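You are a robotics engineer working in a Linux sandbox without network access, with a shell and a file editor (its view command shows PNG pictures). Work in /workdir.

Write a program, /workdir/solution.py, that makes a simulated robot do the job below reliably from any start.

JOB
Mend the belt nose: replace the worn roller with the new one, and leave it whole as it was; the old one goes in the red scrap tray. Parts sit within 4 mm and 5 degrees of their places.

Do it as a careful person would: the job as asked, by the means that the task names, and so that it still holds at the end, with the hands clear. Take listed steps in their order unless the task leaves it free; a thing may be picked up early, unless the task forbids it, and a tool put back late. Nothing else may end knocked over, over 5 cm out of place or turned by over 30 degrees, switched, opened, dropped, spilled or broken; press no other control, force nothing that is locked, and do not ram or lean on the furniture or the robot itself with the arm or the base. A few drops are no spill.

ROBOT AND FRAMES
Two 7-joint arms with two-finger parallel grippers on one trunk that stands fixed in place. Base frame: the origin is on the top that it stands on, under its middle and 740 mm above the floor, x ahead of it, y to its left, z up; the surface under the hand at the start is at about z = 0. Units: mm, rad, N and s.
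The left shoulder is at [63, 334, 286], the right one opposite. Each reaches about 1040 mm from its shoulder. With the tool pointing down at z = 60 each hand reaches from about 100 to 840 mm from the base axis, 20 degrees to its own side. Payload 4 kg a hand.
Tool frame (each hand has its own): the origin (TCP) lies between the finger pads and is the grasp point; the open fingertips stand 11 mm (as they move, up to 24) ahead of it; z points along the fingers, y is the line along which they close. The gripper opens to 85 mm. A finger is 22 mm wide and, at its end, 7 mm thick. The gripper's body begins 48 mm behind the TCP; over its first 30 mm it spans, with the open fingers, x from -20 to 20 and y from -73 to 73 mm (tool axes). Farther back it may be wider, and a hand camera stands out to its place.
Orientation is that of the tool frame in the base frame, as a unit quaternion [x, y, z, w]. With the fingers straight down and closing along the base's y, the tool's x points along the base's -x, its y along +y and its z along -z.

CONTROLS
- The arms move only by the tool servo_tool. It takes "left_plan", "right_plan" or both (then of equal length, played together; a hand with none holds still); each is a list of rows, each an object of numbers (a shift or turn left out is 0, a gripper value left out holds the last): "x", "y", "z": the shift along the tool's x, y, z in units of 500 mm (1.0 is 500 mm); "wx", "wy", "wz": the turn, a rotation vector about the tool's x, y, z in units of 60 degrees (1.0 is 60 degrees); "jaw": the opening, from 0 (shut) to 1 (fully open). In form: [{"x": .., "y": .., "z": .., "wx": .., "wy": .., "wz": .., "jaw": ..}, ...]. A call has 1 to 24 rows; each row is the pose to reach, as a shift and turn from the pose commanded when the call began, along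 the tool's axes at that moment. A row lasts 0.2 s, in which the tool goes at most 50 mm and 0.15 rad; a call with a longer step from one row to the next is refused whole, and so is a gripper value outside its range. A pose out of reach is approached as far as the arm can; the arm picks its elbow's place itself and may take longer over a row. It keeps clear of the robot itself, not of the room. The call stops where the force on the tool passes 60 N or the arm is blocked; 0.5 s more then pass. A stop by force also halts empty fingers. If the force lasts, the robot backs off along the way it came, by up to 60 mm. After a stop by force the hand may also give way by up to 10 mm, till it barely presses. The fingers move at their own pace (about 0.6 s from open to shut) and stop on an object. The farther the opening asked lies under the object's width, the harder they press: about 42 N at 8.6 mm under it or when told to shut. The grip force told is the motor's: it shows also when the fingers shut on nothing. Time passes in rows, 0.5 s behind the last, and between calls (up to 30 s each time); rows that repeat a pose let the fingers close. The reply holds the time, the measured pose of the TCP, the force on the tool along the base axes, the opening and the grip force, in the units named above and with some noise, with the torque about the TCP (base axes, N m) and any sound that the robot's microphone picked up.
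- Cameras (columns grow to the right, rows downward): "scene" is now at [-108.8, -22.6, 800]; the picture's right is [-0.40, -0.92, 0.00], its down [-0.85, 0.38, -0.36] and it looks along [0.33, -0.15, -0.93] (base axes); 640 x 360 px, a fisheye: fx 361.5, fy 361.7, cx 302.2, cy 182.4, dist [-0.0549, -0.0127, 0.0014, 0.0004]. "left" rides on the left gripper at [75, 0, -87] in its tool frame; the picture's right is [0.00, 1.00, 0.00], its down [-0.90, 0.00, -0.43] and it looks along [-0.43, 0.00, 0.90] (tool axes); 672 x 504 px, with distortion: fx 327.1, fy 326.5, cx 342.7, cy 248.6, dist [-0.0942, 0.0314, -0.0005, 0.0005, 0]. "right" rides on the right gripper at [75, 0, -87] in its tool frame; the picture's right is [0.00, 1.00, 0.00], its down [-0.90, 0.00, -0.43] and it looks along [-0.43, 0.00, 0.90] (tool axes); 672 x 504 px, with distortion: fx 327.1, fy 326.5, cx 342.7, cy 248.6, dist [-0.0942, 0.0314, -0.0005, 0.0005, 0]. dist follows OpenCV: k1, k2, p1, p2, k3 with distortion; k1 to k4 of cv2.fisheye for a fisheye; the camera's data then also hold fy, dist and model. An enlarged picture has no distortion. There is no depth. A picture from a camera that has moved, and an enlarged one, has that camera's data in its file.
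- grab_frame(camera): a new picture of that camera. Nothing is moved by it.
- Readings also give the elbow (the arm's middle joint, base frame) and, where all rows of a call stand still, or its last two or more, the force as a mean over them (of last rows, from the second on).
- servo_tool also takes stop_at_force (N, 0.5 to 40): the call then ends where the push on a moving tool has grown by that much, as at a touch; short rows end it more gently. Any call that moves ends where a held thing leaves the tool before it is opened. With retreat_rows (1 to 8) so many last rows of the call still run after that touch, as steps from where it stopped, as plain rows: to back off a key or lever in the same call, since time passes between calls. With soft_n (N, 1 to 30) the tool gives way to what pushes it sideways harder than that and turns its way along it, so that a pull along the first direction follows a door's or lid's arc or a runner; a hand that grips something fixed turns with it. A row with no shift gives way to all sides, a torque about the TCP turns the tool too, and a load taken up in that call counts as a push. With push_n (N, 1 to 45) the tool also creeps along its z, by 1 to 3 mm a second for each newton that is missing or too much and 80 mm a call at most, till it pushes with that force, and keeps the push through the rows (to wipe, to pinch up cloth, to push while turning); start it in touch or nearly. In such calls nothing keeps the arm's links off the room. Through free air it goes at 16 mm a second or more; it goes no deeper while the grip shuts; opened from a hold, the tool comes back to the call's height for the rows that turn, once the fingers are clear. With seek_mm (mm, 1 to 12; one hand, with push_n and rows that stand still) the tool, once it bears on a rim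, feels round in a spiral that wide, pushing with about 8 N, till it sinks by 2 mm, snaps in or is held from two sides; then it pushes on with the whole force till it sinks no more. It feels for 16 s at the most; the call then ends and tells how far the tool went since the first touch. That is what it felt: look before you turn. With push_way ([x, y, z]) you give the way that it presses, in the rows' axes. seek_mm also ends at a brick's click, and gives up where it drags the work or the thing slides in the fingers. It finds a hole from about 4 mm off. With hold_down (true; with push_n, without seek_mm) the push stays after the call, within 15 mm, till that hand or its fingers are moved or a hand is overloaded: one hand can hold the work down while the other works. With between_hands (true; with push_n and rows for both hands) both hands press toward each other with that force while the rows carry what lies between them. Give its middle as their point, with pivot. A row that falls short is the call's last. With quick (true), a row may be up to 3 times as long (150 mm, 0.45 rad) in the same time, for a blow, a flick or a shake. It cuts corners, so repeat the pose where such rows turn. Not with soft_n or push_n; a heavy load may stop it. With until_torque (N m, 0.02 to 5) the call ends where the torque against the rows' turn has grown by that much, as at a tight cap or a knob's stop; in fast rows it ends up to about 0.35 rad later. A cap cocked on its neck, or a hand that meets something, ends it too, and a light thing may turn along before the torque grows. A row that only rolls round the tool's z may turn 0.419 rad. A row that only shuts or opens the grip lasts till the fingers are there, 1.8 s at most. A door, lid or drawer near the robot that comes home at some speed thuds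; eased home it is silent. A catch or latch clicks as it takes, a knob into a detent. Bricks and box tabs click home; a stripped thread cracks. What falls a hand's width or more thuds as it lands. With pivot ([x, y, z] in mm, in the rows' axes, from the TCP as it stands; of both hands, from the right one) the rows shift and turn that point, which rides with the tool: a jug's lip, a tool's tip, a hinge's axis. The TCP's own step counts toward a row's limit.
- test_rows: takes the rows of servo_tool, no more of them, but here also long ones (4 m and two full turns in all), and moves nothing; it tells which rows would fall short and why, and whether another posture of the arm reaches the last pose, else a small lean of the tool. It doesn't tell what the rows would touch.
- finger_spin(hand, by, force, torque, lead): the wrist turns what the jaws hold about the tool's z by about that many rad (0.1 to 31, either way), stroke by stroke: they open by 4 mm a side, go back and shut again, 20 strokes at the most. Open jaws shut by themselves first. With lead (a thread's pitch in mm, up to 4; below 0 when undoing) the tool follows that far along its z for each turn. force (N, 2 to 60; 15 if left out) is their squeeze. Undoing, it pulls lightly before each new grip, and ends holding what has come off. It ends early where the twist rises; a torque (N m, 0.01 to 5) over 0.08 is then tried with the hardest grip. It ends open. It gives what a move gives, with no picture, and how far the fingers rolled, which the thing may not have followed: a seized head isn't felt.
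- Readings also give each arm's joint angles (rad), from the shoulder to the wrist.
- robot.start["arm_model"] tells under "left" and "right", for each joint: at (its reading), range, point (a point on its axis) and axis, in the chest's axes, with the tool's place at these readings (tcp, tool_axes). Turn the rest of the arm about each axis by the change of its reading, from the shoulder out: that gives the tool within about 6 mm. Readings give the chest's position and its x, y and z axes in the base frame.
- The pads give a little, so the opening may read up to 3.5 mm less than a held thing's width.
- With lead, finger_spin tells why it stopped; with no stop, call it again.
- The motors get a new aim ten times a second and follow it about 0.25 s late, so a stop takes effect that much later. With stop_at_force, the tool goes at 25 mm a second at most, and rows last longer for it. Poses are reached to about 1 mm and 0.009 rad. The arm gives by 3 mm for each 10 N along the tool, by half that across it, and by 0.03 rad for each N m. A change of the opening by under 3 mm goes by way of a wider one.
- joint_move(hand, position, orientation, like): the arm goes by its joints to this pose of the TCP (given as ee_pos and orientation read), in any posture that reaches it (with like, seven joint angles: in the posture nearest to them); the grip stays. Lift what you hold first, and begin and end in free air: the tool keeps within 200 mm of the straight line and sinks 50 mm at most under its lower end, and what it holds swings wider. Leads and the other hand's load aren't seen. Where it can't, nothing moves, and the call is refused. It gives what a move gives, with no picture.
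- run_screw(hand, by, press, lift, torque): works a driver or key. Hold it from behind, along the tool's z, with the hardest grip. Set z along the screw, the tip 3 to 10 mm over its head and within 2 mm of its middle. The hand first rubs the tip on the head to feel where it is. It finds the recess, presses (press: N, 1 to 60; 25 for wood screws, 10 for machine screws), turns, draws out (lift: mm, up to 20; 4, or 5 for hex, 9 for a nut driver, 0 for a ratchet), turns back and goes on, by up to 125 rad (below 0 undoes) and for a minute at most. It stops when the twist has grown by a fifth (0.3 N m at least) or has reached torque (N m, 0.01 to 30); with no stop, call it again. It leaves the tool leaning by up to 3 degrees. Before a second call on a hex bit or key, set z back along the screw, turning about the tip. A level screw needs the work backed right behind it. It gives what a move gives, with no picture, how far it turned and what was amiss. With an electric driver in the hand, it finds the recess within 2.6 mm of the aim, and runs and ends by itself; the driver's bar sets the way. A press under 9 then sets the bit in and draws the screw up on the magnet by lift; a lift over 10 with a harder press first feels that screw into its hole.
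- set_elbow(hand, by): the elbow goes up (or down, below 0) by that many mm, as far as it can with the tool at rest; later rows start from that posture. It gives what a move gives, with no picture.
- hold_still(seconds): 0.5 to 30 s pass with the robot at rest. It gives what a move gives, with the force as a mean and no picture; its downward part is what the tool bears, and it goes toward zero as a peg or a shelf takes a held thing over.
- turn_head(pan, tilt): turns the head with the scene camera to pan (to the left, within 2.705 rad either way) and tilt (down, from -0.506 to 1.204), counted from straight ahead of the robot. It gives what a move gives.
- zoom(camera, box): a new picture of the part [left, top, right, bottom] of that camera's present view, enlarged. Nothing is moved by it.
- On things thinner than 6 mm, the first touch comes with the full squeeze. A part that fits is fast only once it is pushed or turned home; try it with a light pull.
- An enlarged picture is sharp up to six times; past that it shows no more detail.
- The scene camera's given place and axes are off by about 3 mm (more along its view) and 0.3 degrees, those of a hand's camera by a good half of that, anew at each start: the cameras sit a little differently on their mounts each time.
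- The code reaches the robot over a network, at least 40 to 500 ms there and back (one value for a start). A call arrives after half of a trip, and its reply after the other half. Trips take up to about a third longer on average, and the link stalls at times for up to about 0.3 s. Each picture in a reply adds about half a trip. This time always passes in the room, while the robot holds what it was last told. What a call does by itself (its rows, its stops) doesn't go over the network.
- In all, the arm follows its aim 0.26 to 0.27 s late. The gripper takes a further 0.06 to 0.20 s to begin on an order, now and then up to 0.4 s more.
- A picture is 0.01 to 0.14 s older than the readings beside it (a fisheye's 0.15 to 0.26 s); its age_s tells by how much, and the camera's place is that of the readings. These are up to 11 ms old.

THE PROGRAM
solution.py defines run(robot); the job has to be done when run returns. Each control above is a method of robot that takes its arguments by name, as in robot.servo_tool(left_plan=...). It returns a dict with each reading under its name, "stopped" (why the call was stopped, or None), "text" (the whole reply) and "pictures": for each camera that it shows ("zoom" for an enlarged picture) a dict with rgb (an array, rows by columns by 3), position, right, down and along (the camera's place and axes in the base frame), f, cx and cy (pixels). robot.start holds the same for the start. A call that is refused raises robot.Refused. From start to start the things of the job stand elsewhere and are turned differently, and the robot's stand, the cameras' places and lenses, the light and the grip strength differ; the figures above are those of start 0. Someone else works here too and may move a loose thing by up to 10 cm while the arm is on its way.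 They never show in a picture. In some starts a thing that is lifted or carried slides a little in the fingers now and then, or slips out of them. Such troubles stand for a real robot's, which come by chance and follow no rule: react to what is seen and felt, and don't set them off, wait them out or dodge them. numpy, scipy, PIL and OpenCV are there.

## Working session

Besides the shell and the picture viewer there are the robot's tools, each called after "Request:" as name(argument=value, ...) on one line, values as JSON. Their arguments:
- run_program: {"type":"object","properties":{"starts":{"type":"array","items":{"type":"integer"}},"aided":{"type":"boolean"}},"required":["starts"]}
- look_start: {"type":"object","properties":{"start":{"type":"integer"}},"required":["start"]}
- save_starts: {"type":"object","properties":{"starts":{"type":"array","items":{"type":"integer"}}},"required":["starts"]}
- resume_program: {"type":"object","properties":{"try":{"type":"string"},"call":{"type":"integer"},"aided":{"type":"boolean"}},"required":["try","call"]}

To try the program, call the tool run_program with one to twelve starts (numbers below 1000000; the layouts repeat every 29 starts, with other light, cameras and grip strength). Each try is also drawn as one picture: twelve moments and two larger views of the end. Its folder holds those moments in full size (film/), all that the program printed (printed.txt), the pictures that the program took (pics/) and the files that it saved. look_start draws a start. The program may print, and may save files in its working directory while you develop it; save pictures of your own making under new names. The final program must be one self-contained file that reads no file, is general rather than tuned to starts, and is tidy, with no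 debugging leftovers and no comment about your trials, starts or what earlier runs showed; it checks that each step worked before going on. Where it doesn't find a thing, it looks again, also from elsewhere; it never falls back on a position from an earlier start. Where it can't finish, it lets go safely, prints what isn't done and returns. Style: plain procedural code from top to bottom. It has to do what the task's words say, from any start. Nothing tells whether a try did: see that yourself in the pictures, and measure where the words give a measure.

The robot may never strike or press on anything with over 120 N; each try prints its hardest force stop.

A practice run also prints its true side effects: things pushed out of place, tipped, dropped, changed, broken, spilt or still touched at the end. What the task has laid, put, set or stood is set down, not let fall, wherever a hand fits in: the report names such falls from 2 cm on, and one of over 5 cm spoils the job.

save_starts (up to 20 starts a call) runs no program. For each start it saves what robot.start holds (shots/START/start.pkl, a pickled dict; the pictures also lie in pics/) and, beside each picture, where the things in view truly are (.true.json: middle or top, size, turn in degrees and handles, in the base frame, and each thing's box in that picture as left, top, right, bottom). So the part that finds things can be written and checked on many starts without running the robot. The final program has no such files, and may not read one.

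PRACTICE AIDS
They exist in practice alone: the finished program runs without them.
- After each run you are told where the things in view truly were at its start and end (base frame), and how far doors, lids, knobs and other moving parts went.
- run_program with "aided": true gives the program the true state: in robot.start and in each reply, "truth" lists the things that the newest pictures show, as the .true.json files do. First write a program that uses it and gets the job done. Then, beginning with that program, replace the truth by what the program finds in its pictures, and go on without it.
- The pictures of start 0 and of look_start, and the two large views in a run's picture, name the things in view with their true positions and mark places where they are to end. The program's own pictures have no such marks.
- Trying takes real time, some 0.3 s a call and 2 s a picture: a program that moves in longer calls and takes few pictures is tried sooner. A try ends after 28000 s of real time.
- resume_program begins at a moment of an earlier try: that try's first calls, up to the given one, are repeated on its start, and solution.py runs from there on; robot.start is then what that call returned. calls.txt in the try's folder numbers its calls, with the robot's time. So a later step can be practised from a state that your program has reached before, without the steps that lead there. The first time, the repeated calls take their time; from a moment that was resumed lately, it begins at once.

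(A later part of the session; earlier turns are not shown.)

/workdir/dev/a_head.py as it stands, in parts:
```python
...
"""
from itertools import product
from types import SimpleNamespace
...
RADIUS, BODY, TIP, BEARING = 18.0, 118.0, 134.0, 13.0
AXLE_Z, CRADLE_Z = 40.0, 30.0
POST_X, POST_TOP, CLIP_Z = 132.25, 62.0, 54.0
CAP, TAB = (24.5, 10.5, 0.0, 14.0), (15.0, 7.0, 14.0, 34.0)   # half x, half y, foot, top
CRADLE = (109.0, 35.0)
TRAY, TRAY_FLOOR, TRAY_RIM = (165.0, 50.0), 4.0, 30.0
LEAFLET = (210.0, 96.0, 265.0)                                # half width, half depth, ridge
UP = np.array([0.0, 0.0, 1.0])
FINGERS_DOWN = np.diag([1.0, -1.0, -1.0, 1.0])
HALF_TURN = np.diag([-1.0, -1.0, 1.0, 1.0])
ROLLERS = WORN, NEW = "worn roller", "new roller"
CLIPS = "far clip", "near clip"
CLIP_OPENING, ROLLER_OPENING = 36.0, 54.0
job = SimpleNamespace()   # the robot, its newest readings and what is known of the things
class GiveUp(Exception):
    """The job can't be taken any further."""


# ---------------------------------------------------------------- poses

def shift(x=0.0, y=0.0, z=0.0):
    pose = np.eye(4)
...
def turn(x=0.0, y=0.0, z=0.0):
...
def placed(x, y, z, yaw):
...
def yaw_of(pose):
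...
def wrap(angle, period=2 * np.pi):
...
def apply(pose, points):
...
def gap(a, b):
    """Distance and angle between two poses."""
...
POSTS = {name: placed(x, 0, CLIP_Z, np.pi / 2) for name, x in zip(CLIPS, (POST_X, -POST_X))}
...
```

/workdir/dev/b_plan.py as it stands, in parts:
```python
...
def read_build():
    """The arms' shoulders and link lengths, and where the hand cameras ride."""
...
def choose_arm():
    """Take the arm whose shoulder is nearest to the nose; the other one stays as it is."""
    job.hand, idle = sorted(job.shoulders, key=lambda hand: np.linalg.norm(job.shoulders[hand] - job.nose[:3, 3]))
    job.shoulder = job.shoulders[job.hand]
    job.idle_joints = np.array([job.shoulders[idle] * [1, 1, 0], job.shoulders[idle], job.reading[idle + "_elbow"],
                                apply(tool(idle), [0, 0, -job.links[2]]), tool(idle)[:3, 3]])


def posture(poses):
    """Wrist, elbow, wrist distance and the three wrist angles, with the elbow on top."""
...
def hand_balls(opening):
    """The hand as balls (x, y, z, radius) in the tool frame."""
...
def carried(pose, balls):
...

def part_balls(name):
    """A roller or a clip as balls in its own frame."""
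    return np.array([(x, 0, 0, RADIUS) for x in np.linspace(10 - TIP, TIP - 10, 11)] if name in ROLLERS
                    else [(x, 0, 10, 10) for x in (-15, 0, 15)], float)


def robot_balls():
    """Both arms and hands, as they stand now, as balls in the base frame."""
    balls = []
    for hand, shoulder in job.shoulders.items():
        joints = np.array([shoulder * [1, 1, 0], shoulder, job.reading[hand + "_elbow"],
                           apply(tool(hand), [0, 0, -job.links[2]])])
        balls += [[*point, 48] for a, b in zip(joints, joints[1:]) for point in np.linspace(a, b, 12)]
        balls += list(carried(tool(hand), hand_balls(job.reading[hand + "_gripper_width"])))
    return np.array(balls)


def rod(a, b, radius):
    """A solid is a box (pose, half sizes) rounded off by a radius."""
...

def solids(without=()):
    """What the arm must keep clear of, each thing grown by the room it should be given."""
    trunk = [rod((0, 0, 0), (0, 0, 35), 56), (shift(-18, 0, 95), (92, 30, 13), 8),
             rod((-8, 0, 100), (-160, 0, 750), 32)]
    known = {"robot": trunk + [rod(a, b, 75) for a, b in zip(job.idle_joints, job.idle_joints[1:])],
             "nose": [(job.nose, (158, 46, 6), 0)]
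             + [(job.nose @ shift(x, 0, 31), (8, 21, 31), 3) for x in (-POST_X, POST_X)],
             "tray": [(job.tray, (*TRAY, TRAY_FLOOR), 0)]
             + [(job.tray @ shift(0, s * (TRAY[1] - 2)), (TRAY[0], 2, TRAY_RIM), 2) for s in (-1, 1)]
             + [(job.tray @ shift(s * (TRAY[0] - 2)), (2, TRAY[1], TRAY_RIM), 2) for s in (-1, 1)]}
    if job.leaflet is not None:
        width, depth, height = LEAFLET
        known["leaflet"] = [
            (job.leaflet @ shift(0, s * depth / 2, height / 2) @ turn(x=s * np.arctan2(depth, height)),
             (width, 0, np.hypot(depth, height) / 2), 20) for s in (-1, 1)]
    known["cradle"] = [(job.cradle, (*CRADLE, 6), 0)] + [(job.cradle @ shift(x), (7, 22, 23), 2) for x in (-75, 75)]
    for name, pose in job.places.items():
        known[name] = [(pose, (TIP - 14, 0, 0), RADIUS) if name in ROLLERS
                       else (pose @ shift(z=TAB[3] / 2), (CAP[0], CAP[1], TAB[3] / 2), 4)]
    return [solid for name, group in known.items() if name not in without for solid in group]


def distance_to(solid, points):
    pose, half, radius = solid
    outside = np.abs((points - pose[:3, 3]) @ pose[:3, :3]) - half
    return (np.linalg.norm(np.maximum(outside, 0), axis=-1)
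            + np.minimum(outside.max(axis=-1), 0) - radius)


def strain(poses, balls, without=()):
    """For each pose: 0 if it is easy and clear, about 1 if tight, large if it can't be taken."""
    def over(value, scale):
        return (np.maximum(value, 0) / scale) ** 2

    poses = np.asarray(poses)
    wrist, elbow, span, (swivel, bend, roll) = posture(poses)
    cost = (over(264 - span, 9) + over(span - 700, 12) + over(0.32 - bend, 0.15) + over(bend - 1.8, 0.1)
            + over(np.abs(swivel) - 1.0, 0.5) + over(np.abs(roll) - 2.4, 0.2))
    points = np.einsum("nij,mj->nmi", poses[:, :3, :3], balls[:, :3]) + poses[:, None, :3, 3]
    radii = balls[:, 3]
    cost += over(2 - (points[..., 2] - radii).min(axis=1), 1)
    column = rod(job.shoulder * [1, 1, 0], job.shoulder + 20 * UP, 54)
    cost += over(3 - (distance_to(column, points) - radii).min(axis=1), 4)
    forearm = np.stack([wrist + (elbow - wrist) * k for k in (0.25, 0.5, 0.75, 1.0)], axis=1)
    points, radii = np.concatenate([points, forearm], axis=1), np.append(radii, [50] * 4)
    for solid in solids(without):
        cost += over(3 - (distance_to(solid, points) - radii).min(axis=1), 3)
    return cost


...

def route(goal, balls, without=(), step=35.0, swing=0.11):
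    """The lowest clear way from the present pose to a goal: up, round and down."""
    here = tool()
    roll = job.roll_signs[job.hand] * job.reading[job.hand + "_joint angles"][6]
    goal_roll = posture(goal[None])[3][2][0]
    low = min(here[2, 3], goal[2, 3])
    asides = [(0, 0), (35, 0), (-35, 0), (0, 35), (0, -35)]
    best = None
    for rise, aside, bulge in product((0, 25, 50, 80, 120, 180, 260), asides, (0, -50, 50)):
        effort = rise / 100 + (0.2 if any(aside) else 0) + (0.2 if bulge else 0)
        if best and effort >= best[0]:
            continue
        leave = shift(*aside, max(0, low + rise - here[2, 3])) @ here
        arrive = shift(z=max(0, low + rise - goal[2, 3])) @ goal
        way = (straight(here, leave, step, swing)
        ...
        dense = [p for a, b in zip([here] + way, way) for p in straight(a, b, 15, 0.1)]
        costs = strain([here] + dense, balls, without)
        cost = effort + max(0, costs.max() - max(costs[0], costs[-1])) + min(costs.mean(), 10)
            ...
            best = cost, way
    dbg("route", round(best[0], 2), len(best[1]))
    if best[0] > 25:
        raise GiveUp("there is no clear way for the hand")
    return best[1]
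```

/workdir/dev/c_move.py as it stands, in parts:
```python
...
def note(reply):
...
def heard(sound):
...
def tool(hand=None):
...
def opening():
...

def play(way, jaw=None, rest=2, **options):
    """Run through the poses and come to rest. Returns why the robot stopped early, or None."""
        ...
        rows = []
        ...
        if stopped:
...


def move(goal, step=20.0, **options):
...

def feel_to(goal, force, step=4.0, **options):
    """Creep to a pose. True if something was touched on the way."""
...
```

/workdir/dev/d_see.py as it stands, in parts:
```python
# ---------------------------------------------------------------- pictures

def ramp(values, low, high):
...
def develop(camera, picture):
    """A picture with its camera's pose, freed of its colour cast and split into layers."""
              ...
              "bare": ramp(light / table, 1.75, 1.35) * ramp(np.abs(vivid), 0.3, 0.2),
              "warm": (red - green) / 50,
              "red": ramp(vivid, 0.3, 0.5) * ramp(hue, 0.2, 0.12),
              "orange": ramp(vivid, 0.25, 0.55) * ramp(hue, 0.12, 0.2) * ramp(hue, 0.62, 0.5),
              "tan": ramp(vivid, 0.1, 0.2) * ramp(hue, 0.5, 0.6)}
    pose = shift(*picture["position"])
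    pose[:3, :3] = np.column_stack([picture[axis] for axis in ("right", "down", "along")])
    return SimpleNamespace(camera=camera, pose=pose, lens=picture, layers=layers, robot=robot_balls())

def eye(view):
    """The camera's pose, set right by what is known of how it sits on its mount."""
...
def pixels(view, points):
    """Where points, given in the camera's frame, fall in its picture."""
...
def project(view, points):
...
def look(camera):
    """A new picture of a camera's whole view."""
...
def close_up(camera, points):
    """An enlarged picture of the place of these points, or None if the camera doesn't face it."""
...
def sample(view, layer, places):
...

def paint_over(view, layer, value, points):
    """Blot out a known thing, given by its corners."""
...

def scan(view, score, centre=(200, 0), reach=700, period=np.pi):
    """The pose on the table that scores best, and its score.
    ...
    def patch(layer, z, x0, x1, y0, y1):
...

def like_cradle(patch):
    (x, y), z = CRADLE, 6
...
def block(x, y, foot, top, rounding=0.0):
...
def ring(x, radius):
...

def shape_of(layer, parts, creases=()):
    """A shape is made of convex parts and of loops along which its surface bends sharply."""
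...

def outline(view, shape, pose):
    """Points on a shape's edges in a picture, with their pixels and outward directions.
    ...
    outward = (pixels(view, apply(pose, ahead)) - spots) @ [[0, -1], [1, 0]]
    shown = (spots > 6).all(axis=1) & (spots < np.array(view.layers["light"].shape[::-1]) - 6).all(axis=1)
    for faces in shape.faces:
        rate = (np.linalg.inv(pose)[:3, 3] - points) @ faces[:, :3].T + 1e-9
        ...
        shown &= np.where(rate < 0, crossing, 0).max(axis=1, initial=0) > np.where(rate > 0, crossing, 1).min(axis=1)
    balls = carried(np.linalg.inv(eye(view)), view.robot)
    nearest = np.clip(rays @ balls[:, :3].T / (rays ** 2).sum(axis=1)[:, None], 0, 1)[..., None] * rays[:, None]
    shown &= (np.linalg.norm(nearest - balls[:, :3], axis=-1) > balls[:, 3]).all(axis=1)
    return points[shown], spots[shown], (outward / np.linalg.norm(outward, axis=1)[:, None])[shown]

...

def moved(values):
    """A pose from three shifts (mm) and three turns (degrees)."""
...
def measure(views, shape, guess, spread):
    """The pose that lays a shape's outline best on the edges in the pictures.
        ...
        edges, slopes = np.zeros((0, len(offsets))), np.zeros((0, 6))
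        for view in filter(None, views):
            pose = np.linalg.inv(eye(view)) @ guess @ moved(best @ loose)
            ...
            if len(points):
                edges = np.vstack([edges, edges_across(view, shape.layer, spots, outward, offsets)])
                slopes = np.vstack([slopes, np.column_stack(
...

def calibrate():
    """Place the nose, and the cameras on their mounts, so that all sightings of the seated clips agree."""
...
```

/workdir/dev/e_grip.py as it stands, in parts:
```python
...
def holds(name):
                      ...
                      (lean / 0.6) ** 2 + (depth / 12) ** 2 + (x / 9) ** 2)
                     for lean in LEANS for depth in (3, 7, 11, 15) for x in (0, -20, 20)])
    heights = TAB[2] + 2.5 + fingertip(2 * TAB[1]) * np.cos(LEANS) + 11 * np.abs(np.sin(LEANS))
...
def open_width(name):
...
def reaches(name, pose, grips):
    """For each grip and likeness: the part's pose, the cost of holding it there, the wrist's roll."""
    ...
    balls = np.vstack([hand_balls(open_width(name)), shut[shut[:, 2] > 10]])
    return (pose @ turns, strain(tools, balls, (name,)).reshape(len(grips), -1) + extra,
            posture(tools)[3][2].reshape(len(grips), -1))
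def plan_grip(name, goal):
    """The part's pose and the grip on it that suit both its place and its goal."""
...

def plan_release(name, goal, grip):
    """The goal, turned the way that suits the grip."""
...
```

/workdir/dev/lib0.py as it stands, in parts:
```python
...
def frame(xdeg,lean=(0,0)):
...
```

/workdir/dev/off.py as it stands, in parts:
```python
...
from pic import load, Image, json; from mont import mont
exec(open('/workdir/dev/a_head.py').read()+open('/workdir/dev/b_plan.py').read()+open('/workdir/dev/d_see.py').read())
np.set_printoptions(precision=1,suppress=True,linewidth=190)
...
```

View /tmp/m1.png

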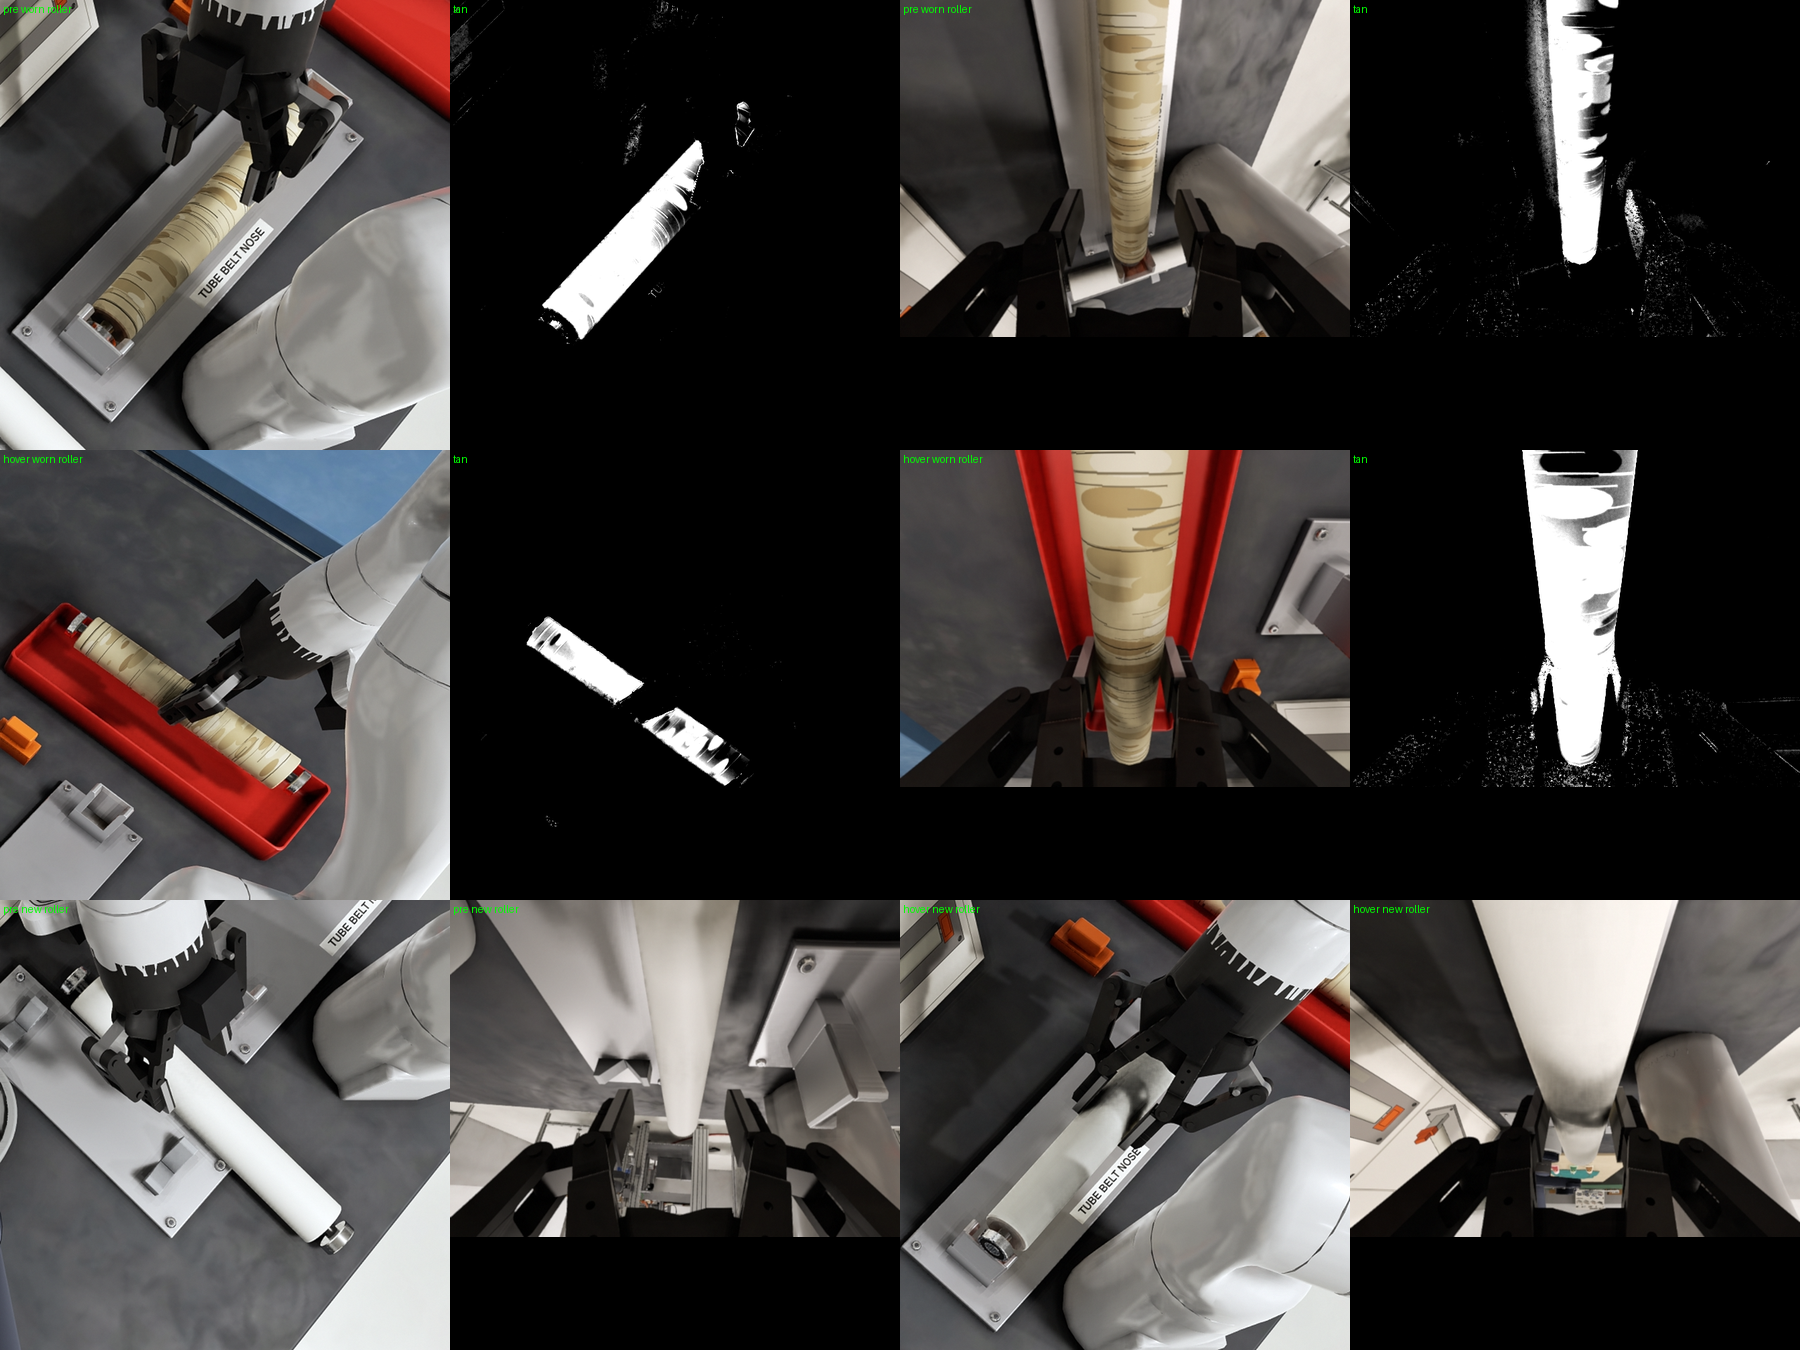

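```bash
cd /workdir && cp -r dev /tmp/dev_old && python3 - <<'E'
import re
def sub(f, a, b, n=1):
    s=open(f).read(); assert s.count(a)>=1, (f,a); open(f,'w').write(s.replace(a,b) if n==0 else s.replace(a,b,n))
def between(f, start, end, new):
    s=open(f).read(); i=s.index(start); j=s.index(end,i) if end else len(s); open(f,'w').write(s[:i]+new+s[j:])
A,B,C,D,E='dev/a_head.py','dev/b_plan.py','dev/c_move.py','dev/d_see.py','dev/e_grip.py'
sub(A,'from itertools import product','from contextlib import suppress\nfrom itertools import product')
sub(A,'''    """The job can't be taken any further."""
''','''    """The job can't be taken any further."""


class Lost(Exception):
    """The part has left the fingers."""
''')
sub(A,'POST_X, POST_TOP, CLIP_Z = 132.25, 62.0, 54.0','POST_X, CLIP_Z = 132.25, 54.0')
sub(A,'CRADLE = (109.0, 35.0)','NOSE, CRADLE = (158.0, 46.0), (109.0, 35.0)                   # the plates\' half sizes')

sub(B,'''    job.hand, idle = sorted(job.shoulders, key=lambda hand: np.linalg.norm(job.shoulders[hand] - job.nose[:3, 3]))
    job.shoulder = job.shoulders[job.hand]
''','''    nose = job.places["nose"][:3, 3]
    job.hand, idle = sorted(job.shoulders, key=lambda hand: np.linalg.norm(job.shoulders[hand] - nose))
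    job.shoulder, job.home = job.shoulders[job.hand], tool()
''')
between(B,'def part_balls','def robot_balls','''def moving_balls(jaw=0.0):
    """The hand and what it holds, with some room for sliding, as balls in the tool frame."""
    balls = hand_balls(max(jaw, opening()))
    if not job.held:
        return balls
    part = ([(x, 0, 0, RADIUS + 8) for x in np.linspace(10 - TIP, TIP - 10, 11)] if job.held in ROLLERS
            else [(x, 0, 10, 16) for x in (-15, 0, 15)])
    return np.vstack([balls, carried(np.linalg.inv(job.grip), np.array(part))])


''')
between(B,'def solids','def distance_to','''def bulk(name):
    """A thing as solids in its own frame, grown by the room it should be given."""
    if name in ROLLERS:
        return [(shift(), (TIP - 14, 0, 0), RADIUS)]
    if name in CLIPS:
        return [(shift(z=TAB[3] / 2), (*CAP[:2], TAB[3] / 2), 4)]
    if name == "nose":
        return [(shift(), (*NOSE, 6), 0)] + [(shift(x, 0, 31), (8, 21, 31), 3) for x in (-POST_X, POST_X)]
    if name == "cradle":
        return [(shift(), (*CRADLE, 6), 0)] + [(shift(x), (7, 22, 23), 2) for x in (-75, 75)]
    if name == "tray":
        return ([(shift(), (*TRAY, TRAY_FLOOR), 0)]
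                + [(shift(0, side * (TRAY[1] - 2)), (TRAY[0], 2, TRAY_RIM), 2) for side in (-1, 1)]
                + [(shift(side * (TRAY[0] - 2)), (2, TRAY[1], TRAY_RIM), 2) for side in (-1, 1)])
    width, depth, height = LEAFLET
    return [(shift(0, side * depth / 2, height / 2) @ turn(x=side * np.arctan2(depth, height)),
             (width, 0, np.hypot(depth, height) / 2), 18) for side in (-1, 1)]


def solids(without=None):
    """What the arm must keep clear of: the trunk, the other arm and the things on the table."""
    trunk = [rod((0, 0, 0), (0, 0, 35), 56), (shift(-18, 0, 95), (92, 30, 13), 8),
             rod((-8, 0, 100), (-160, 0, 750), 32)]
    return (trunk + [rod(a, b, 75) for a, b in zip(job.idle_joints, job.idle_joints[1:])]
            + [(pose @ local, half, radius) for name, pose in job.places.items() if name not in (without, job.held)
               for local, half, radius in bulk(name)])


''')
sub(B,'def strain(poses, balls, without=()):','def strain(poses, balls, without=None):')
sub(B,'cost += over(3 - (distance_to(solid, points) - radii).min(axis=1), 3)','cost += over(3 - (distance_to(solid, points) - radii).min(axis=1), 2)')
sub(B,'''def route(goal, balls, without=(), step=35.0, swing=0.11):
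    """The lowest clear way from the present pose to a goal: up, round and down."""
    here = tool()
''','''def route(goal, balls):
    """The lowest clear way from the present pose to a goal (up, round and down): its cost and poses."""
    here = tool()
    step, swing = (22.0, 0.08) if job.held else (35.0, 0.11)
''')
sub(B,'costs = strain([here] + dense, balls, without)','costs = strain([here] + dense, balls)')
between(B,'    dbg("route"',None,'''    dbg("route", round(best[0], 2), len(best[1]))
    return best


''')

between(C,'def play','def move','''def holding(name):
    return abs(opening() - 2 * (RADIUS if name in ROLLERS else TAB[1])) < 4


def play(way, jaw=None, **options):
    """Run through the poses and come to rest. True if the robot stopped early."""
    origin, way, stopped = tool(), list(way) + [way[-1]] * 2, False
    while way and not stopped:
        poses, way, rows = way[:24], way[24:], []
        for pose in poses:
            local = np.linalg.inv(origin) @ pose
            spin = Rotation.from_matrix(local[:3, :3]).as_rotvec()
            values = np.append(local[:3, 3] / 500, spin / np.radians(60)).tolist()
            rows.append(dict(zip(("x", "y", "z", "wx", "wy", "wz"), values)))
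            if jaw is not None:
                rows[-1]["jaw"] = jaw / 85
        stopped = bool(note(job.robot.servo_tool(**{job.hand + "_plan": rows}, **options))["stopped"])
        origin = poses[-1]
        log(origin, options)
    if stopped:
        note(job.robot.hold_still(seconds=0.5))
    if job.held and not holding(job.held):
        raise Lost
    return stopped


''')
between(C,'def feel_to',None,'''def feel_to(goal, force, step=4.0):
    """Creep to a pose. True if something was touched on the way."""
    return move(goal, step, stop_at_force=force)


def set_jaw(width):
    note(job.robot.servo_tool(**{job.hand + "_plan": [{"jaw": width / 85}]}))
    log(tool(), {"jaw": width})


def travel(goal, jaw=None):
    """Go to a pose by a clear way, setting the fingers' opening on the way."""
    for _ in range(3):
        cost, way = route(goal, moving_balls(jaw or 0))
        if cost > 50:
            break
        if play(way, jaw):
            move(shift(z=40) @ tool())
        elif gap(tool(), goal)[0] < 10:
            return
    raise GiveUp("there is no clear way for the hand")


''')

sub(D,'''              "warm": (red - green) / 50,
''','''              "white": ramp(light / table, 1.5, 1.9) * ramp(np.abs(vivid), 0.2, 0.12),
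              "warm": (red - green) / 50,
''')
sub(D,'"tan": ramp(vivid, 0.1, 0.2) * ramp(hue, 0.5, 0.6)}','"tan": ramp(vivid, 0.08, 0.16) * ramp(hue, 0.5, 0.6) * ramp(light / table, 0.7, 1.0)}')
sub(D,'layers=layers, robot=robot_balls())','layers=layers, table=table, robot=robot_balls())')
between(D,'def paint_over','def scan','''def blotted(view, names):
    """A copy of a picture in which these things, as far as they are known, are painted over."""
    layers = {key: layer.copy() for key, layer in view.layers.items()}
    for name in set(names) & set(job.places):
        hull = cv2.convexHull(np.int32(project(view, apply(job.places[name], SHAPES[name].corners)).round()))
        for key, layer in layers.items():
            cv2.fillConvexPoly(layer, hull, {"light": float(view.table) / 100, "bare": 0.5}.get(key, 0))
    return SimpleNamespace(**{**vars(view), "layers": layers})


''')
sub(D,'def scan(view, score, centre=(200, 0), reach=700, period=np.pi):','def scan(view, score, centre, reach, period=np.pi):')
sub(D,'''def like_cradle(patch):''','''def like_worn_roller(patch):
    z = (RADIUS + AXLE_Z) / 2
    return 3 * patch("tan", z, -BODY, BODY, -16, 16) - 2 * patch("tan", z, -BODY - 16, BODY + 16, -32, 32) - 0.5


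def like_clip(patch):
    return 2 * patch("orange", CAP[3], -24, 24, -10, 10) - patch("orange", CAP[3], -36, 36, -24, 24) - 0.4


def like_cradle(patch):''')
between(D,'def shape_of','def outline','''def shape_of(parts, edges=None, colour=None, core=None, creases=()):
    """A shape is made of convex parts and of loops along which its surface bends sharply.

    Its edges show in one layer of a picture; the points of its core are filled in another.
    """
    return SimpleNamespace(parts=parts, edges=edges, colour=colour, core=core, creases=list(creases),
                           corners=np.vstack(parts),
                           faces=[np.unique(ConvexHull(part).equations.round(4), axis=0) for part in parts])


DRUM = np.vstack([ring(x * (BODY - 1.5), RADIUS) for x in np.linspace(-1, 1, 9)]
                 + [ring(x * BODY, RADIUS - 1.5) for x in (-1, 1)])
DRUM_CORE = np.array([(x, y, 0) for x in np.linspace(6 - BODY, BODY - 6, 30) for y in (-9, 9)])
SHAPES = {
    "nose": shape_of([block(*NOSE, 0, 20)]),
    "cradle": shape_of([block(*CRADLE, 0, 6)]),
    "leaflet": shape_of([np.vstack([block(*LEAFLET[:2], 0, 1), block(LEAFLET[0], 1, 0, LEAFLET[2])])]),
    "tray": shape_of([block(*TRAY, 0, TRAY_RIM)], "red", "red",
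                     np.array([(x, y, TRAY_RIM - 8) for x in np.linspace(-150, 150, 20) for y in (-38, 38)])),
    WORN: shape_of([DRUM], "tan", "tan", DRUM_CORE),
    NEW: shape_of([DRUM] + [np.vstack([ring(x * TIP, BEARING), ring(x * (TIP - 8), BEARING)]) for x in (-1, 1)],
                  "light", "white", DRUM_CORE,
                  [ring(x * at, radius) for x in (-1, 1)
                   for at, radius in ((BODY - 0.6, RADIUS - 0.6), (TIP - 8, BEARING), (TIP, BEARING))]),
    **dict.fromkeys(CLIPS, shape_of([block(*CAP), block(*TAB[:2], CAP[3] - 4, TAB[3], 2.6)], "warm", "orange",
                                    np.vstack([block(19, 5, 5, 10), block(10, 2, 18, 28)])))}


def in_sight(view, rays):
    """Which points (in the camera's frame) lie in the picture and not behind the robot."""
    spots, balls = pixels(view, rays), carried(np.linalg.inv(eye(view)), view.robot)
    nearest = np.clip(rays @ balls[:, :3].T / (rays ** 2).sum(axis=1)[:, None], 0, 1)[..., None] * rays[:, None]
    return ((spots > 6).all(axis=1) & (spots < np.array(view.layers["light"].shape[::-1]) - 6).all(axis=1)
            & (np.linalg.norm(nearest - balls[:, :3], axis=-1) > balls[:, 3]).all(axis=1))


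''')
sub(D,'''    shown = (spots > 6).all(axis=1) & (spots < np.array(view.layers["light"].shape[::-1]) - 6).all(axis=1)
''','''    shown = in_sight(view, rays)
''')
sub(D,'''    balls = carried(np.linalg.inv(eye(view)), view.robot)
    nearest = np.clip(rays @ balls[:, :3].T / (rays ** 2).sum(axis=1)[:, None], 0, 1)[..., None] * rays[:, None]
    shown &= (np.linalg.norm(nearest - balls[:, :3], axis=-1) > balls[:, 3]).all(axis=1)
    return points''','''    return points''')
sub(D,'shape.layer, spots','shape.edges, spots')
sub(D,'for view in filter(None, views):','for view in views:')
between(D,'def calibrate',None,'''def filled(views, shape, pose):
    """The share of a shape's visible core that has its colour."""
    values = []
    for view in views:
        rays = apply(np.linalg.inv(eye(view)) @ pose, shape.core)
        values += list(sample(view, shape.colour, pixels(view, rays)[None])[0, in_sight(view, rays)])
    return np.sum(np.array(values) > 0.4) / (len(values) + 1)


def recognise(views, name, guess, spread):
    """A thing's exact pose near a guess, or None if the pictures don't show it there."""
    views = [view for view in views if view]
    pose, support = measure(views, SHAPES[name], guess, spread)
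    fill = filled(views, SHAPES[name], pose)
    keep("fit " + name, views, name=name, guess=guess, spread=spread, pose=pose, support=support, fill=fill)
    return pose if support[1] > 0.55 and support[0] > 0.35 and fill > 0.7 else None


def calibrate(sightings):
    """Place the nose, and the cameras on their mounts, so that all sightings of the seated clips agree."""
    def unpack(values):
        return (first @ moved([*values[:2] * 10, 0, 0, 0, values[2] * 3]),
                {"scene": moved(values[3:9] * [3, 3, 5, 0.3, 0.3, 0.3]),
                 job.hand: moved(values[9:] * [1.7, 1.7, 2.8, 0.17, 0.17, 0.17])})

    def misfit(values):
        nose, mounts = unpack(values)
        return np.concatenate([values] + [
            (pixels(view, apply(np.linalg.inv(view.pose @ mounts[view.camera]) @ nose @ POSTS[name], corners))
             - pixels(view, apply(seen, corners))).ravel() / 3 for view, name, seen in sightings])

    first, corners = job.places["nose"], SHAPES[CLIPS[0]].corners[::9]
    job.places["nose"], mounts = unpack(least_squares(misfit, np.zeros(15), loss="soft_l1").x)
    job.mounts.update(mounts)
    dbg("cal", job.places["nose"][:2, 3], np.degrees(yaw_of(job.places["nose"])).round(2), *[six(m) for m in mounts.values()])


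''')

sub(E,'for depth in (3, 7, 11, 15)','for depth in (3, 7, 11, 15, 18)')
sub(E,'strain(tools, balls, (name,))','strain(tools, balls, name)')
between(E,'def plan_release',None,'''def plan_release(goal):
    """The goal of the held part, turned the way that suits the grip."""
    poses, cost, roll = reaches(job.held, goal, [job.grip])
    return poses[np.argmin(cost + ((roll - posture(tool()[None])[3][2]) / 2.5) ** 2)]


def parking(taken):
    """A bare spot on the table, away from those taken, where the hand can stand up the held clip."""
    here = tool() @ np.linalg.inv(job.grip)
    grid = np.stack(np.meshgrid(*(here[k, 3] + np.arange(-450, 451, 5) for k in (0, 1)), [0]), axis=-1)[:, :, 0]
    bare = sample(job.survey, "bare", project(job.survey, grid)) > 0.5
    spots = grid[::4, ::4][cv2.distanceTransform(np.uint8(bare), cv2.DIST_L2, 3)[::4, ::4] * 5 > 35]
    room = np.min([distance_to(solid, spots + 10 * UP) for solid in solids() + [(t, 0, 40) for t in taken]], axis=0)
    away = np.linalg.norm(spots - here[:3, 3], axis=1) / 100 + (np.maximum(0, 65 - room) / 12) ** 2
    near, yaws = np.argsort(away)[:400], np.radians(np.arange(0, 360, 20))
    poses = np.array([placed(*spots[k], yaw) for k in near for yaw in yaws])
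    twist = posture(poses @ job.grip)[3][2] - posture(tool()[None])[3][2]
    cost = strain(poses @ job.grip, hand_balls(CLIP_OPENING)) + np.repeat(away[near], len(yaws)) + (twist / 1.5) ** 2
    options = [(50, None)]
    while len(options) < 8 and cost.min() < min(total for total, _ in options):
        pose = poses[np.argmin(cost)]
        options.append((cost.min() + route(shift(z=45) @ pose @ job.grip, moving_balls())[0], pose))
        dbg("park", pose[:2, 3], cost.min().round(2), options[-1][0].round(2))
        cost[np.linalg.norm(poses[:, :3, 3] - pose[:3, 3], axis=1) < 80] = np.inf
    spot = min(options, key=lambda option: option[0])[1]
    if spot is None:
        raise GiveUp("there is no room to set a clip down")
    return spot


''')
E
cat > dev/f_job.py <<'E'
# ---------------------------------------------------------------- finding things

# For each thing: how it looks from above, the height of its frame, and what could be taken for it.
SIGNS = {"nose": (like_nose, 0, ()),
         "leaflet": (like_leaflet, 0, ()),
         "tray": (like_tray, 0, ()),
         "cradle": (like_cradle, 0, ("nose", "tray", "leaflet", NEW)),
         WORN: (like_worn_roller, RADIUS + 6, ("leaflet",)),
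         NEW: (like_new_roller, RADIUS + 6, ("leaflet",)),
         CLIPS[0]: (like_clip, 0, ("leaflet", CLIPS[1])),
         CLIPS[1]: (like_clip, 0, ("leaflet", CLIPS[0]))}

# How far a thing may be from where it is thought to be, in mm and degrees.
AT_REST = {"tray": (8, 5, 0, 0, 0, 2), **dict.fromkeys(ROLLERS, (5, 3, 4, 0, 1, 1.5)),
           **dict.fromkeys(CLIPS, (3, 3, 2, 0, 0, 4))}
IN_HAND = {**dict.fromkeys(ROLLERS, (5, 0.5, 3, 0, 3.5, 0.3)), **dict.fromkeys(CLIPS, (3, 0.5, 3, 0.3, 5, 0.3))}


def spot(view, name, around=(200, 0), reach=700):
    """The rough pose of a thing in a picture, or None."""
    like, height, decoys = SIGNS[name]
    pose, score = scan(blotted(view, decoys), like, around, reach, np.pi * (2 if name == "leaflet" else 1))
    dbg("spot", name, view.camera, pose[:2, 3], np.degrees(yaw_of(pose)).round(), round(float(score), 2))
    return pose @ shift(z=height) if score > (0.55 if name == "cradle" else 0.42) else None


def inspect(name, guess, spread=None):
    """A thing's exact pose near a guess, from new pictures of both cameras, or None."""
    corners = apply(guess, SHAPES[name].corners)
    views = [close_up("scene", corners), close_up(job.hand, corners) if name in CLIPS else look(job.hand)]
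    return recognise(views, name, guess, spread or AT_REST[name])


def lookouts(point, distance):
    """Clear poses, well turned apart, in which the hand's camera faces a point."""
    poses = np.array([placed(*point, yaw) @ turn(y=lean) @ FINGERS_DOWN @ shift(z=-distance)
                      for yaw in np.radians(np.arange(0, 360, 15)) for lean in (0, -0.25, 0.25, -0.5, 0.5)])
    roll = posture(poses)[3][2]
    cost = strain(poses, moving_balls()) + 5 * (1 + poses[:, 2, 2]) + (roll / 4) ** 2
    chosen = []
    for k in np.argsort(cost):
        if cost[k] < 4 and all(abs(roll[k] - roll[other]) > 1.4 for other in chosen):
            chosen.append(k)
    return poses[sorted(chosen, key=lambda k: roll[k])]


def views_round(point):
    """Pictures of the table round a point, one by one, with the arm in a new place for every two."""
    for pose in [*lookouts([*point, 0], 240), *lookouts(job.places["nose"][:3, 3], 300), job.home]:
        if route(pose, moving_balls())[0] < 20:
            travel(pose)
            yield look(job.hand), tool()[:2, 3], 300
            yield look("scene"), point, 700


def find(name, around, first=None):
    """Look for a thing, in a given picture first and then from elsewhere, and note its place."""
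    for view, middle, reach in chain([(first, (200, 0), 700)] if first else [], views_round(around)):
        pose = spot(view, name, middle, reach)
        if pose is not None and (pose := inspect(name, pose)) is not None:
            job.places[name] = pose
            return
    raise GiveUp(f"the {name} can't be found")


def check_place(name):
    """See whether a thing is still where it was, and find it if it isn't. True if it was."""
    pose = inspect(name, job.places[name])
    if pose is None:
        find(name, job.places.pop(name)[:2, 3])
    else:
        job.places[name] = pose
    return pose is not None


def find_nose():
    """Find the nose with the head's camera, its x pointing away from the arm that will work on it."""
    for pan in (0.0, -0.6, 0.6):
        note(job.robot.turn_head(pan=pan, tilt=1.2))
        job.survey = look("scene")
        nose = spot(job.survey, "nose")
        if nose is not None:
            job.places["nose"] = nose
            choose_arm()
            if np.dot(nose[:2, 0], nose[:2, 3] - job.shoulder[:2]) < 0:
                job.places["nose"] = nose @ HALF_TURN
            return
    raise GiveUp("the belt nose can't be found")


def sight_clip(camera, name, sightings):
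    """Add a sighting of a seated clip and bring the nose and the cameras in line with it."""
    view = close_up(camera, apply(post(name), SHAPES[name].corners))
    pose = recognise([view], name, post(name), (5, 5, 2, 0, 0, 2))
    if pose is not None:
        sightings.append((view, name, np.linalg.inv(eye(view)) @ pose))
        calibrate(sightings)
    job.places.update({WORN: seat(), **{clip: post(clip) for clip in CLIPS}})


def survey():
    """Find all the things; then gauge the nose from close by, with the hand turned several ways."""
    find_nose()
    sightings = []
    for name in CLIPS:
        sight_clip("scene", name, sightings)
    if (leaflet := spot(job.survey, "leaflet")) is not None:
        job.places["leaflet"] = leaflet
    for name in ("tray", NEW):
        find(name, seat()[:2, 3], job.survey)
    cradle = spot(job.survey, "cradle", job.places[NEW][:2, 3], 250)
    job.places["cradle"] = placed(*job.places[NEW][:2, 3], 0, yaw_of(job.places[NEW])) if cradle is None else cradle
    rough = job.places["nose"]
    for name in reversed(CLIPS):
        for pose in lookouts(post(name)[:3, 3] + 17 * UP, 75):
            travel(pose, CLIP_OPENING)
            sight_clip(job.hand, name, sightings)
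        if not any(view.camera == job.hand and seen == name for view, seen, _ in sightings):
            raise GiveUp(f"the {name} isn't on its post")
    for name in {"leaflet", "tray", "cradle", NEW} & set(job.places):
        job.places[name] = job.places["nose"] @ np.linalg.inv(rough) @ job.places[name]


# ---------------------------------------------------------------- handling parts

def post(name):
    return job.places["nose"] @ POSTS[name]


def seat():
    return job.places["nose"] @ shift(z=AXLE_Z)


def part():
    """The pose of the held part."""
    return tool() @ np.linalg.inv(job.grip)


def fetch(name, goal):
    """Grip a part so that it can be put at its goal, and lift it out."""
    for _ in range(5):
        pose, grip = plan_grip(name, goal)
        travel(pose @ grip @ shift(z=-45), open_width(name))
        if not check_place(name):
            continue
        pose, grip = plan_grip(name, goal)
        travel(pose @ grip @ shift(z=-30))
        touched = feel_to(pose @ grip, 5)
        if gap(tool(), pose @ grip)[0] < 8:
            move(shift(z=4) @ tool() if touched else pose @ grip)
            set_jaw(0)
            if holding(name):
                job.held, job.grip = name, grip
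                in_nose = name in ROLLERS and pose[2, 3] > CRADLE_Z + 5
                if not feel_to(shift(z=45 if in_nose else 20) @ tool(), 25, 6):
                    return
        release(name)
    raise GiveUp(f"the {name} can't be picked up")


def release(name):
    job.held = None
    set_jaw(open_width(name))
    move(tool() @ shift(z=-45))


def bring(goal, above):
    """Carry the held part over its goal and see how it lies in the fingers. Returns the goal as it will lie."""
    goal = plan_release(goal)
    travel(shift(z=above) @ goal @ job.grip)
    pose = inspect(job.held, part(), IN_HAND[job.held])
    if pose is None:
        pose = inspect(job.held, part(), [2.5 * spread for spread in IN_HAND[job.held]])
    if pose is not None:
        job.grip = np.linalg.inv(pose) @ tool()
    return goal


def lower(goal, start, force, step=4.0):
    """Let the held part straight down on its goal till it bears. Returns how far above it stays."""
    feel_to(shift(z=start) @ goal @ job.grip, 6, 8)
    feel_to(shift(z=-7) @ goal @ job.grip, force, step)
    dbg("lowered", six(np.linalg.inv(goal) @ part()), job.sounds)
    return part()[2, 3] - goal[2, 3]


def transfer(name, goal, put):
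    """Take a part to its goal; if it is lost on the way or doesn't end there, pick it up again."""
    for _ in range(4):
        try:
            fetch(name, goal)
            if put(name):
                return
        except Lost:
            dbg("LOST", name)
            where = part()[:2, 3]
            release(name)
            del job.places[name]
            find(name, where)
    raise GiveUp(f"the {name} can't be put in its place")


def leave(name, goal):
    """Let go of a part. Returns where it then lies, in the frame of its goal."""
    job.places[name] = goal
    release(name)
    check_place(name)
    return np.linalg.inv(goal) @ job.places[name]


def park_clip(name):
    taken = []
    for _ in range(3):
        taken.append(parking(taken))
        goal = bring(taken[-1], 45)
        if lower(goal, 12, 3, 3) < 5:
            leave(name, goal)
            return True
        move(shift(z=30) @ tool())
    raise GiveUp("there is no room to set a clip down")


def tray_bed():
    return job.places["tray"] @ shift(z=TRAY_FLOOR + RADIUS)


def scrap_roller(name):
    for _ in range(4):
        bring(tray_bed(), 55)
        if not check_place("tray"):
            continue
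        if lower(plan_release(tray_bed()), 35, 6) < 6:
            leave(name, tray_bed())
            check_place("tray")
            ends = apply(np.linalg.inv(tray_bed()) @ job.places[name], [(-BODY, 0, 0), (BODY, 0, 0)])
            return (np.abs(ends) < (TRAY[0] - 10, TRAY[1] - 12, 12)).all()
        move(shift(z=30) @ tool())
    raise GiveUp(f"the {name} won't go into the tray")


def seat_roller(name):
    """If an end catches on a post, it is pushed up in the fingers: aim farther from that post."""
    nudge, slope = 0.0, None
    for _ in range(5):
        goal = bring(seat(), 55)
        if slope is not None:
            nudge -= 2.0 * np.sign((part()[2, 0] - slope) * np.dot(part()[:2, 0], seat()[:2, 0]))
        goal, slope = shift(*nudge * seat()[:3, 0]) @ goal, 0.0
        if lower(goal, 40, 10, 3) < 6:
            return (np.abs(leave(name, seat())[:3, 3]) < 5).all()
        move(shift(z=30) @ tool())
    raise GiveUp(f"the {name} won't go into the nose")


def snap_clip(name):
    for _ in range(4):
        goal = bring(post(name), 25)
        job.sounds.clear()
        height = lower(goal, 13, 16, 2)
        if not heard("snap"):
            play([tool()], push_n=22, seek_mm=4, push_way=(-UP @ tool()[:3, :3]).tolist())
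            height = part()[2, 3] - goal[2, 3]
        if heard("snap") or height < 1.5:
            offset = leave(name, post(name))[:3, 3]
            return np.linalg.norm(offset) < (5 if heard("snap") else 2)
        move(shift(z=20) @ tool())
    raise GiveUp(f"the {name} won't snap on")


def let_go():
    """Set down what is held, where it came from if the way there is clear."""
    name = job.held
    with suppress(GiveUp, Lost, job.robot.Refused):
        bring(job.places[name], 45)
    with suppress(Lost, job.robot.Refused):
        feel_to(shift(z=-tool()[2, 3]) @ tool(), 6)
    release(name)


# ---------------------------------------------------------------- the job

def begin(robot):
    job.robot, job.reading, job.sounds = robot, robot.start, []
    job.hand = job.held = None
    job.places, job.cast = {}, {}
    read_build()
    job.mounts = {camera: np.eye(4) for camera in robot.start["pictures"]}
    job.views = {camera: develop(camera, picture) for camera, picture in robot.start["pictures"].items()}
    job.seats = {hand: np.linalg.inv(tool(hand)) @ job.views[hand].pose for hand in job.shoulders}
    track(robot.start)


def run(robot):
    begin(robot)
    to_do = ["take the clips off", "put the worn roller in the tray", "fit the new roller", "put the clips back on"]
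    try:
        survey()
        for name in CLIPS:
            transfer(name, post(name), park_clip)
        to_do.pop(0)
        transfer(WORN, tray_bed(), scrap_roller)
        to_do.pop(0)
        transfer(NEW, seat(), seat_roller)
        to_do.pop(0)
        for name in reversed(CLIPS):
            transfer(name, post(name), snap_clip)
        to_do.pop(0)
    except (GiveUp, robot.Refused) as reason:
        print(f"Stopped: {reason}. Not done: {'; '.join(to_do)}.")
        if job.held:
            let_go()
    if job.hand:
        with suppress(GiveUp, robot.Refused):
            travel(job.home)
    if not to_do:
        print("The belt nose is mended and the worn roller is in the scrap tray.")
E
sed -i 's/from itertools import product/from itertools import chain, product/' dev/a_head.py
cat > dev/dbg.py <<'E'
import pickle
np.set_printoptions(precision=1, suppress=True, linewidth=170)
DBG = SimpleNamespace(n=0, last={}, truth=[])
def six(e): return np.append(e[:3, 3], np.degrees(Rotation.from_matrix(e[:3, :3]).as_rotvec()))
def dbg(*a):
    with open('log.txt', 'a') as f: print("  #", *a, file=f)
def changes():
    out = []
    for t in DBG.last.pop('fresh', []):
        if 'centre' not in t: continue
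        c = np.array(t['centre']); loc = apply(np.linalg.inv(tool()), c) if job.hand else c
        if job.held and np.linalg.norm(loc) < 60 and t['name'][-4:] == job.held[-4:]:
            if np.linalg.norm(loc - DBG.last.get('loc', 0)) > 1.6 or abs(t['tilt'] - DBG.last.get('tilt', 0)) > 3:
                out.append(f"[{t['name'][:4]} in hand {loc} tilt {t['tilt']}]"); DBG.last['loc'], DBG.last['tilt'] = loc, t['tilt']
        elif not any(n == t['name'] and np.linalg.norm(c - p) < 2.5 for n, p in DBG.last.get('seen', [])):
            out.append(f"[{t['name'][:4]} {c} {t['yaw']} {t['tilt']}]"); DBG.last.setdefault('seen', []).append((t['name'], c))
    return ' '.join(out)
def log(goal, options):
    r, h = job.reading, job.hand
    d, a = gap(tool(), goal)
    stop = r['stopped'] or ''
    if 'changed by as much' in stop: stop = 'TOUCH'
    with open('log.txt', 'a') as f:
        print(f"t={r['time']}", np.array(r[h + '_ee_pos']), f"e={d:.1f}/{a:.3f}", 'F', np.array(r[h + '_force']), 'w', r[h + '_gripper_width'], r[h + '_grip_force'],
          options or '', [l for l in r['text'].split('\n') if l.startswith('heard')] or '', stop, changes(), file=f)
def true_pose(truth, name, near):
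    ts = [t for t in truth if t['name'] == {'tray': 'scrap tray'}.get(name, 'keeper clip' if 'clip' in name else name)]
    if not ts: return None
    t = min(ts, key=lambda t: np.linalg.norm(near[:3, 3] - t['centre'])); c = t['centre']
    yaw = yaw_of(near) + wrap(np.radians(t['yaw'] + (0 if 'roller' in name else 90)) - yaw_of(near), np.pi)
    return placed(*c[:2], c[2] - (17 if 'clip' in name else 15 if name == 'tray' else 0), yaw)
def keep(tag, views, **more):
    DBG.n += 1
    small = lambda v: dict(camera=v.camera, lens={**v.lens, 'rgb': cv2.imencode('.jpg', v.lens['rgb'][..., ::-1], [1, 98, cv2.IMWRITE_JPEG_SAMPLING_FACTOR, 0x111111])[1]}, robot=v.robot, cast=job.cast[v.camera])
    pickle.dump(dict(tag=tag, views=[small(v) for v in views if v], truth=DBG.truth, tool=tool() if job.hand else None, time=job.reading['time'], held=job.held,
                     places=job.places, mounts=dict(job.mounts), **more), open(f'look{DBG.n:02d}_{tag.replace(" ", "_")}.pkl', 'wb'))
    if 'pose' in more:
        T = true_pose(DBG.truth, more['name'], more['pose'])
        e = '' if T is None else f"ERR {six(np.linalg.inv(T) @ more['pose'])[[0, 1, 2, 5]]}"
        dbg(DBG.n, tag, 'held' if job.held == more['name'] else '', ''.join(v.camera[0] for v in views), 'd', six(np.linalg.inv(more['guess']) @ more['pose']), 'sup', (more['support'][:3] * 100).astype(int), 'fill', round(more['fill'], 2), e, changes())
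def track(reply):
    DBG.last['fresh'] = reply.get('truth', [])
    for t in reply.get('truth', []):
        if 'centre' not in t: continue
        same = [o for o in DBG.truth if o['name'] == t['name']]
        if len(same) >= (2 if t['name'] == 'keeper clip' else 1):
            DBG.truth.remove(min(same, key=lambda o: np.linalg.norm(np.array(o['centre']) - t['centre'])))
        elif same and np.linalg.norm(np.array(same[0]['centre']) - t['centre']) < 5: DBG.truth.remove(same[0])
        DBG.truth.append(t)


E
cat > build.sh <<'E'
#!/bin/bash
# ./build.sh          -> debug build;  ./build.sh final -> without the debug lines;  ./build.sh FILE -> debug build plus FILE
cd /workdir
if [ "$1" = final ]; then
  cat dev/a_head.py dev/b_plan.py dev/c_move.py dev/d_see.py dev/e_grip.py dev/f_job.py | grep -vE '^\s*(dbg|log|keep|track)\(' > solution.py
else
  cat dev/a_head.py dev/dbg.py dev/b_plan.py dev/c_move.py dev/d_see.py dev/e_grip.py dev/f_job.py ${1:+dev/$1} > solution.py
fi
python3 -m py_compile solution.py
E
./build.sh; python3 -m pyflakes solution.py 2>&1 | head; python3 --version; grep -n "Refused" dev/*.py | head -5
```

```text
python3.13: No module named pyflakes
Python 3.13.15
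dev/f_job.py:273:    with suppress(GiveUp, Lost, job.robot.Refused):
dev/f_job.py:275:    with suppress(Lost, job.robot.Refused):
dev/f_job.py:308:    except (GiveUp, robot.Refused) as reason:
dev/f_job.py:313:        with suppress(GiveUp, robot.Refused):
```

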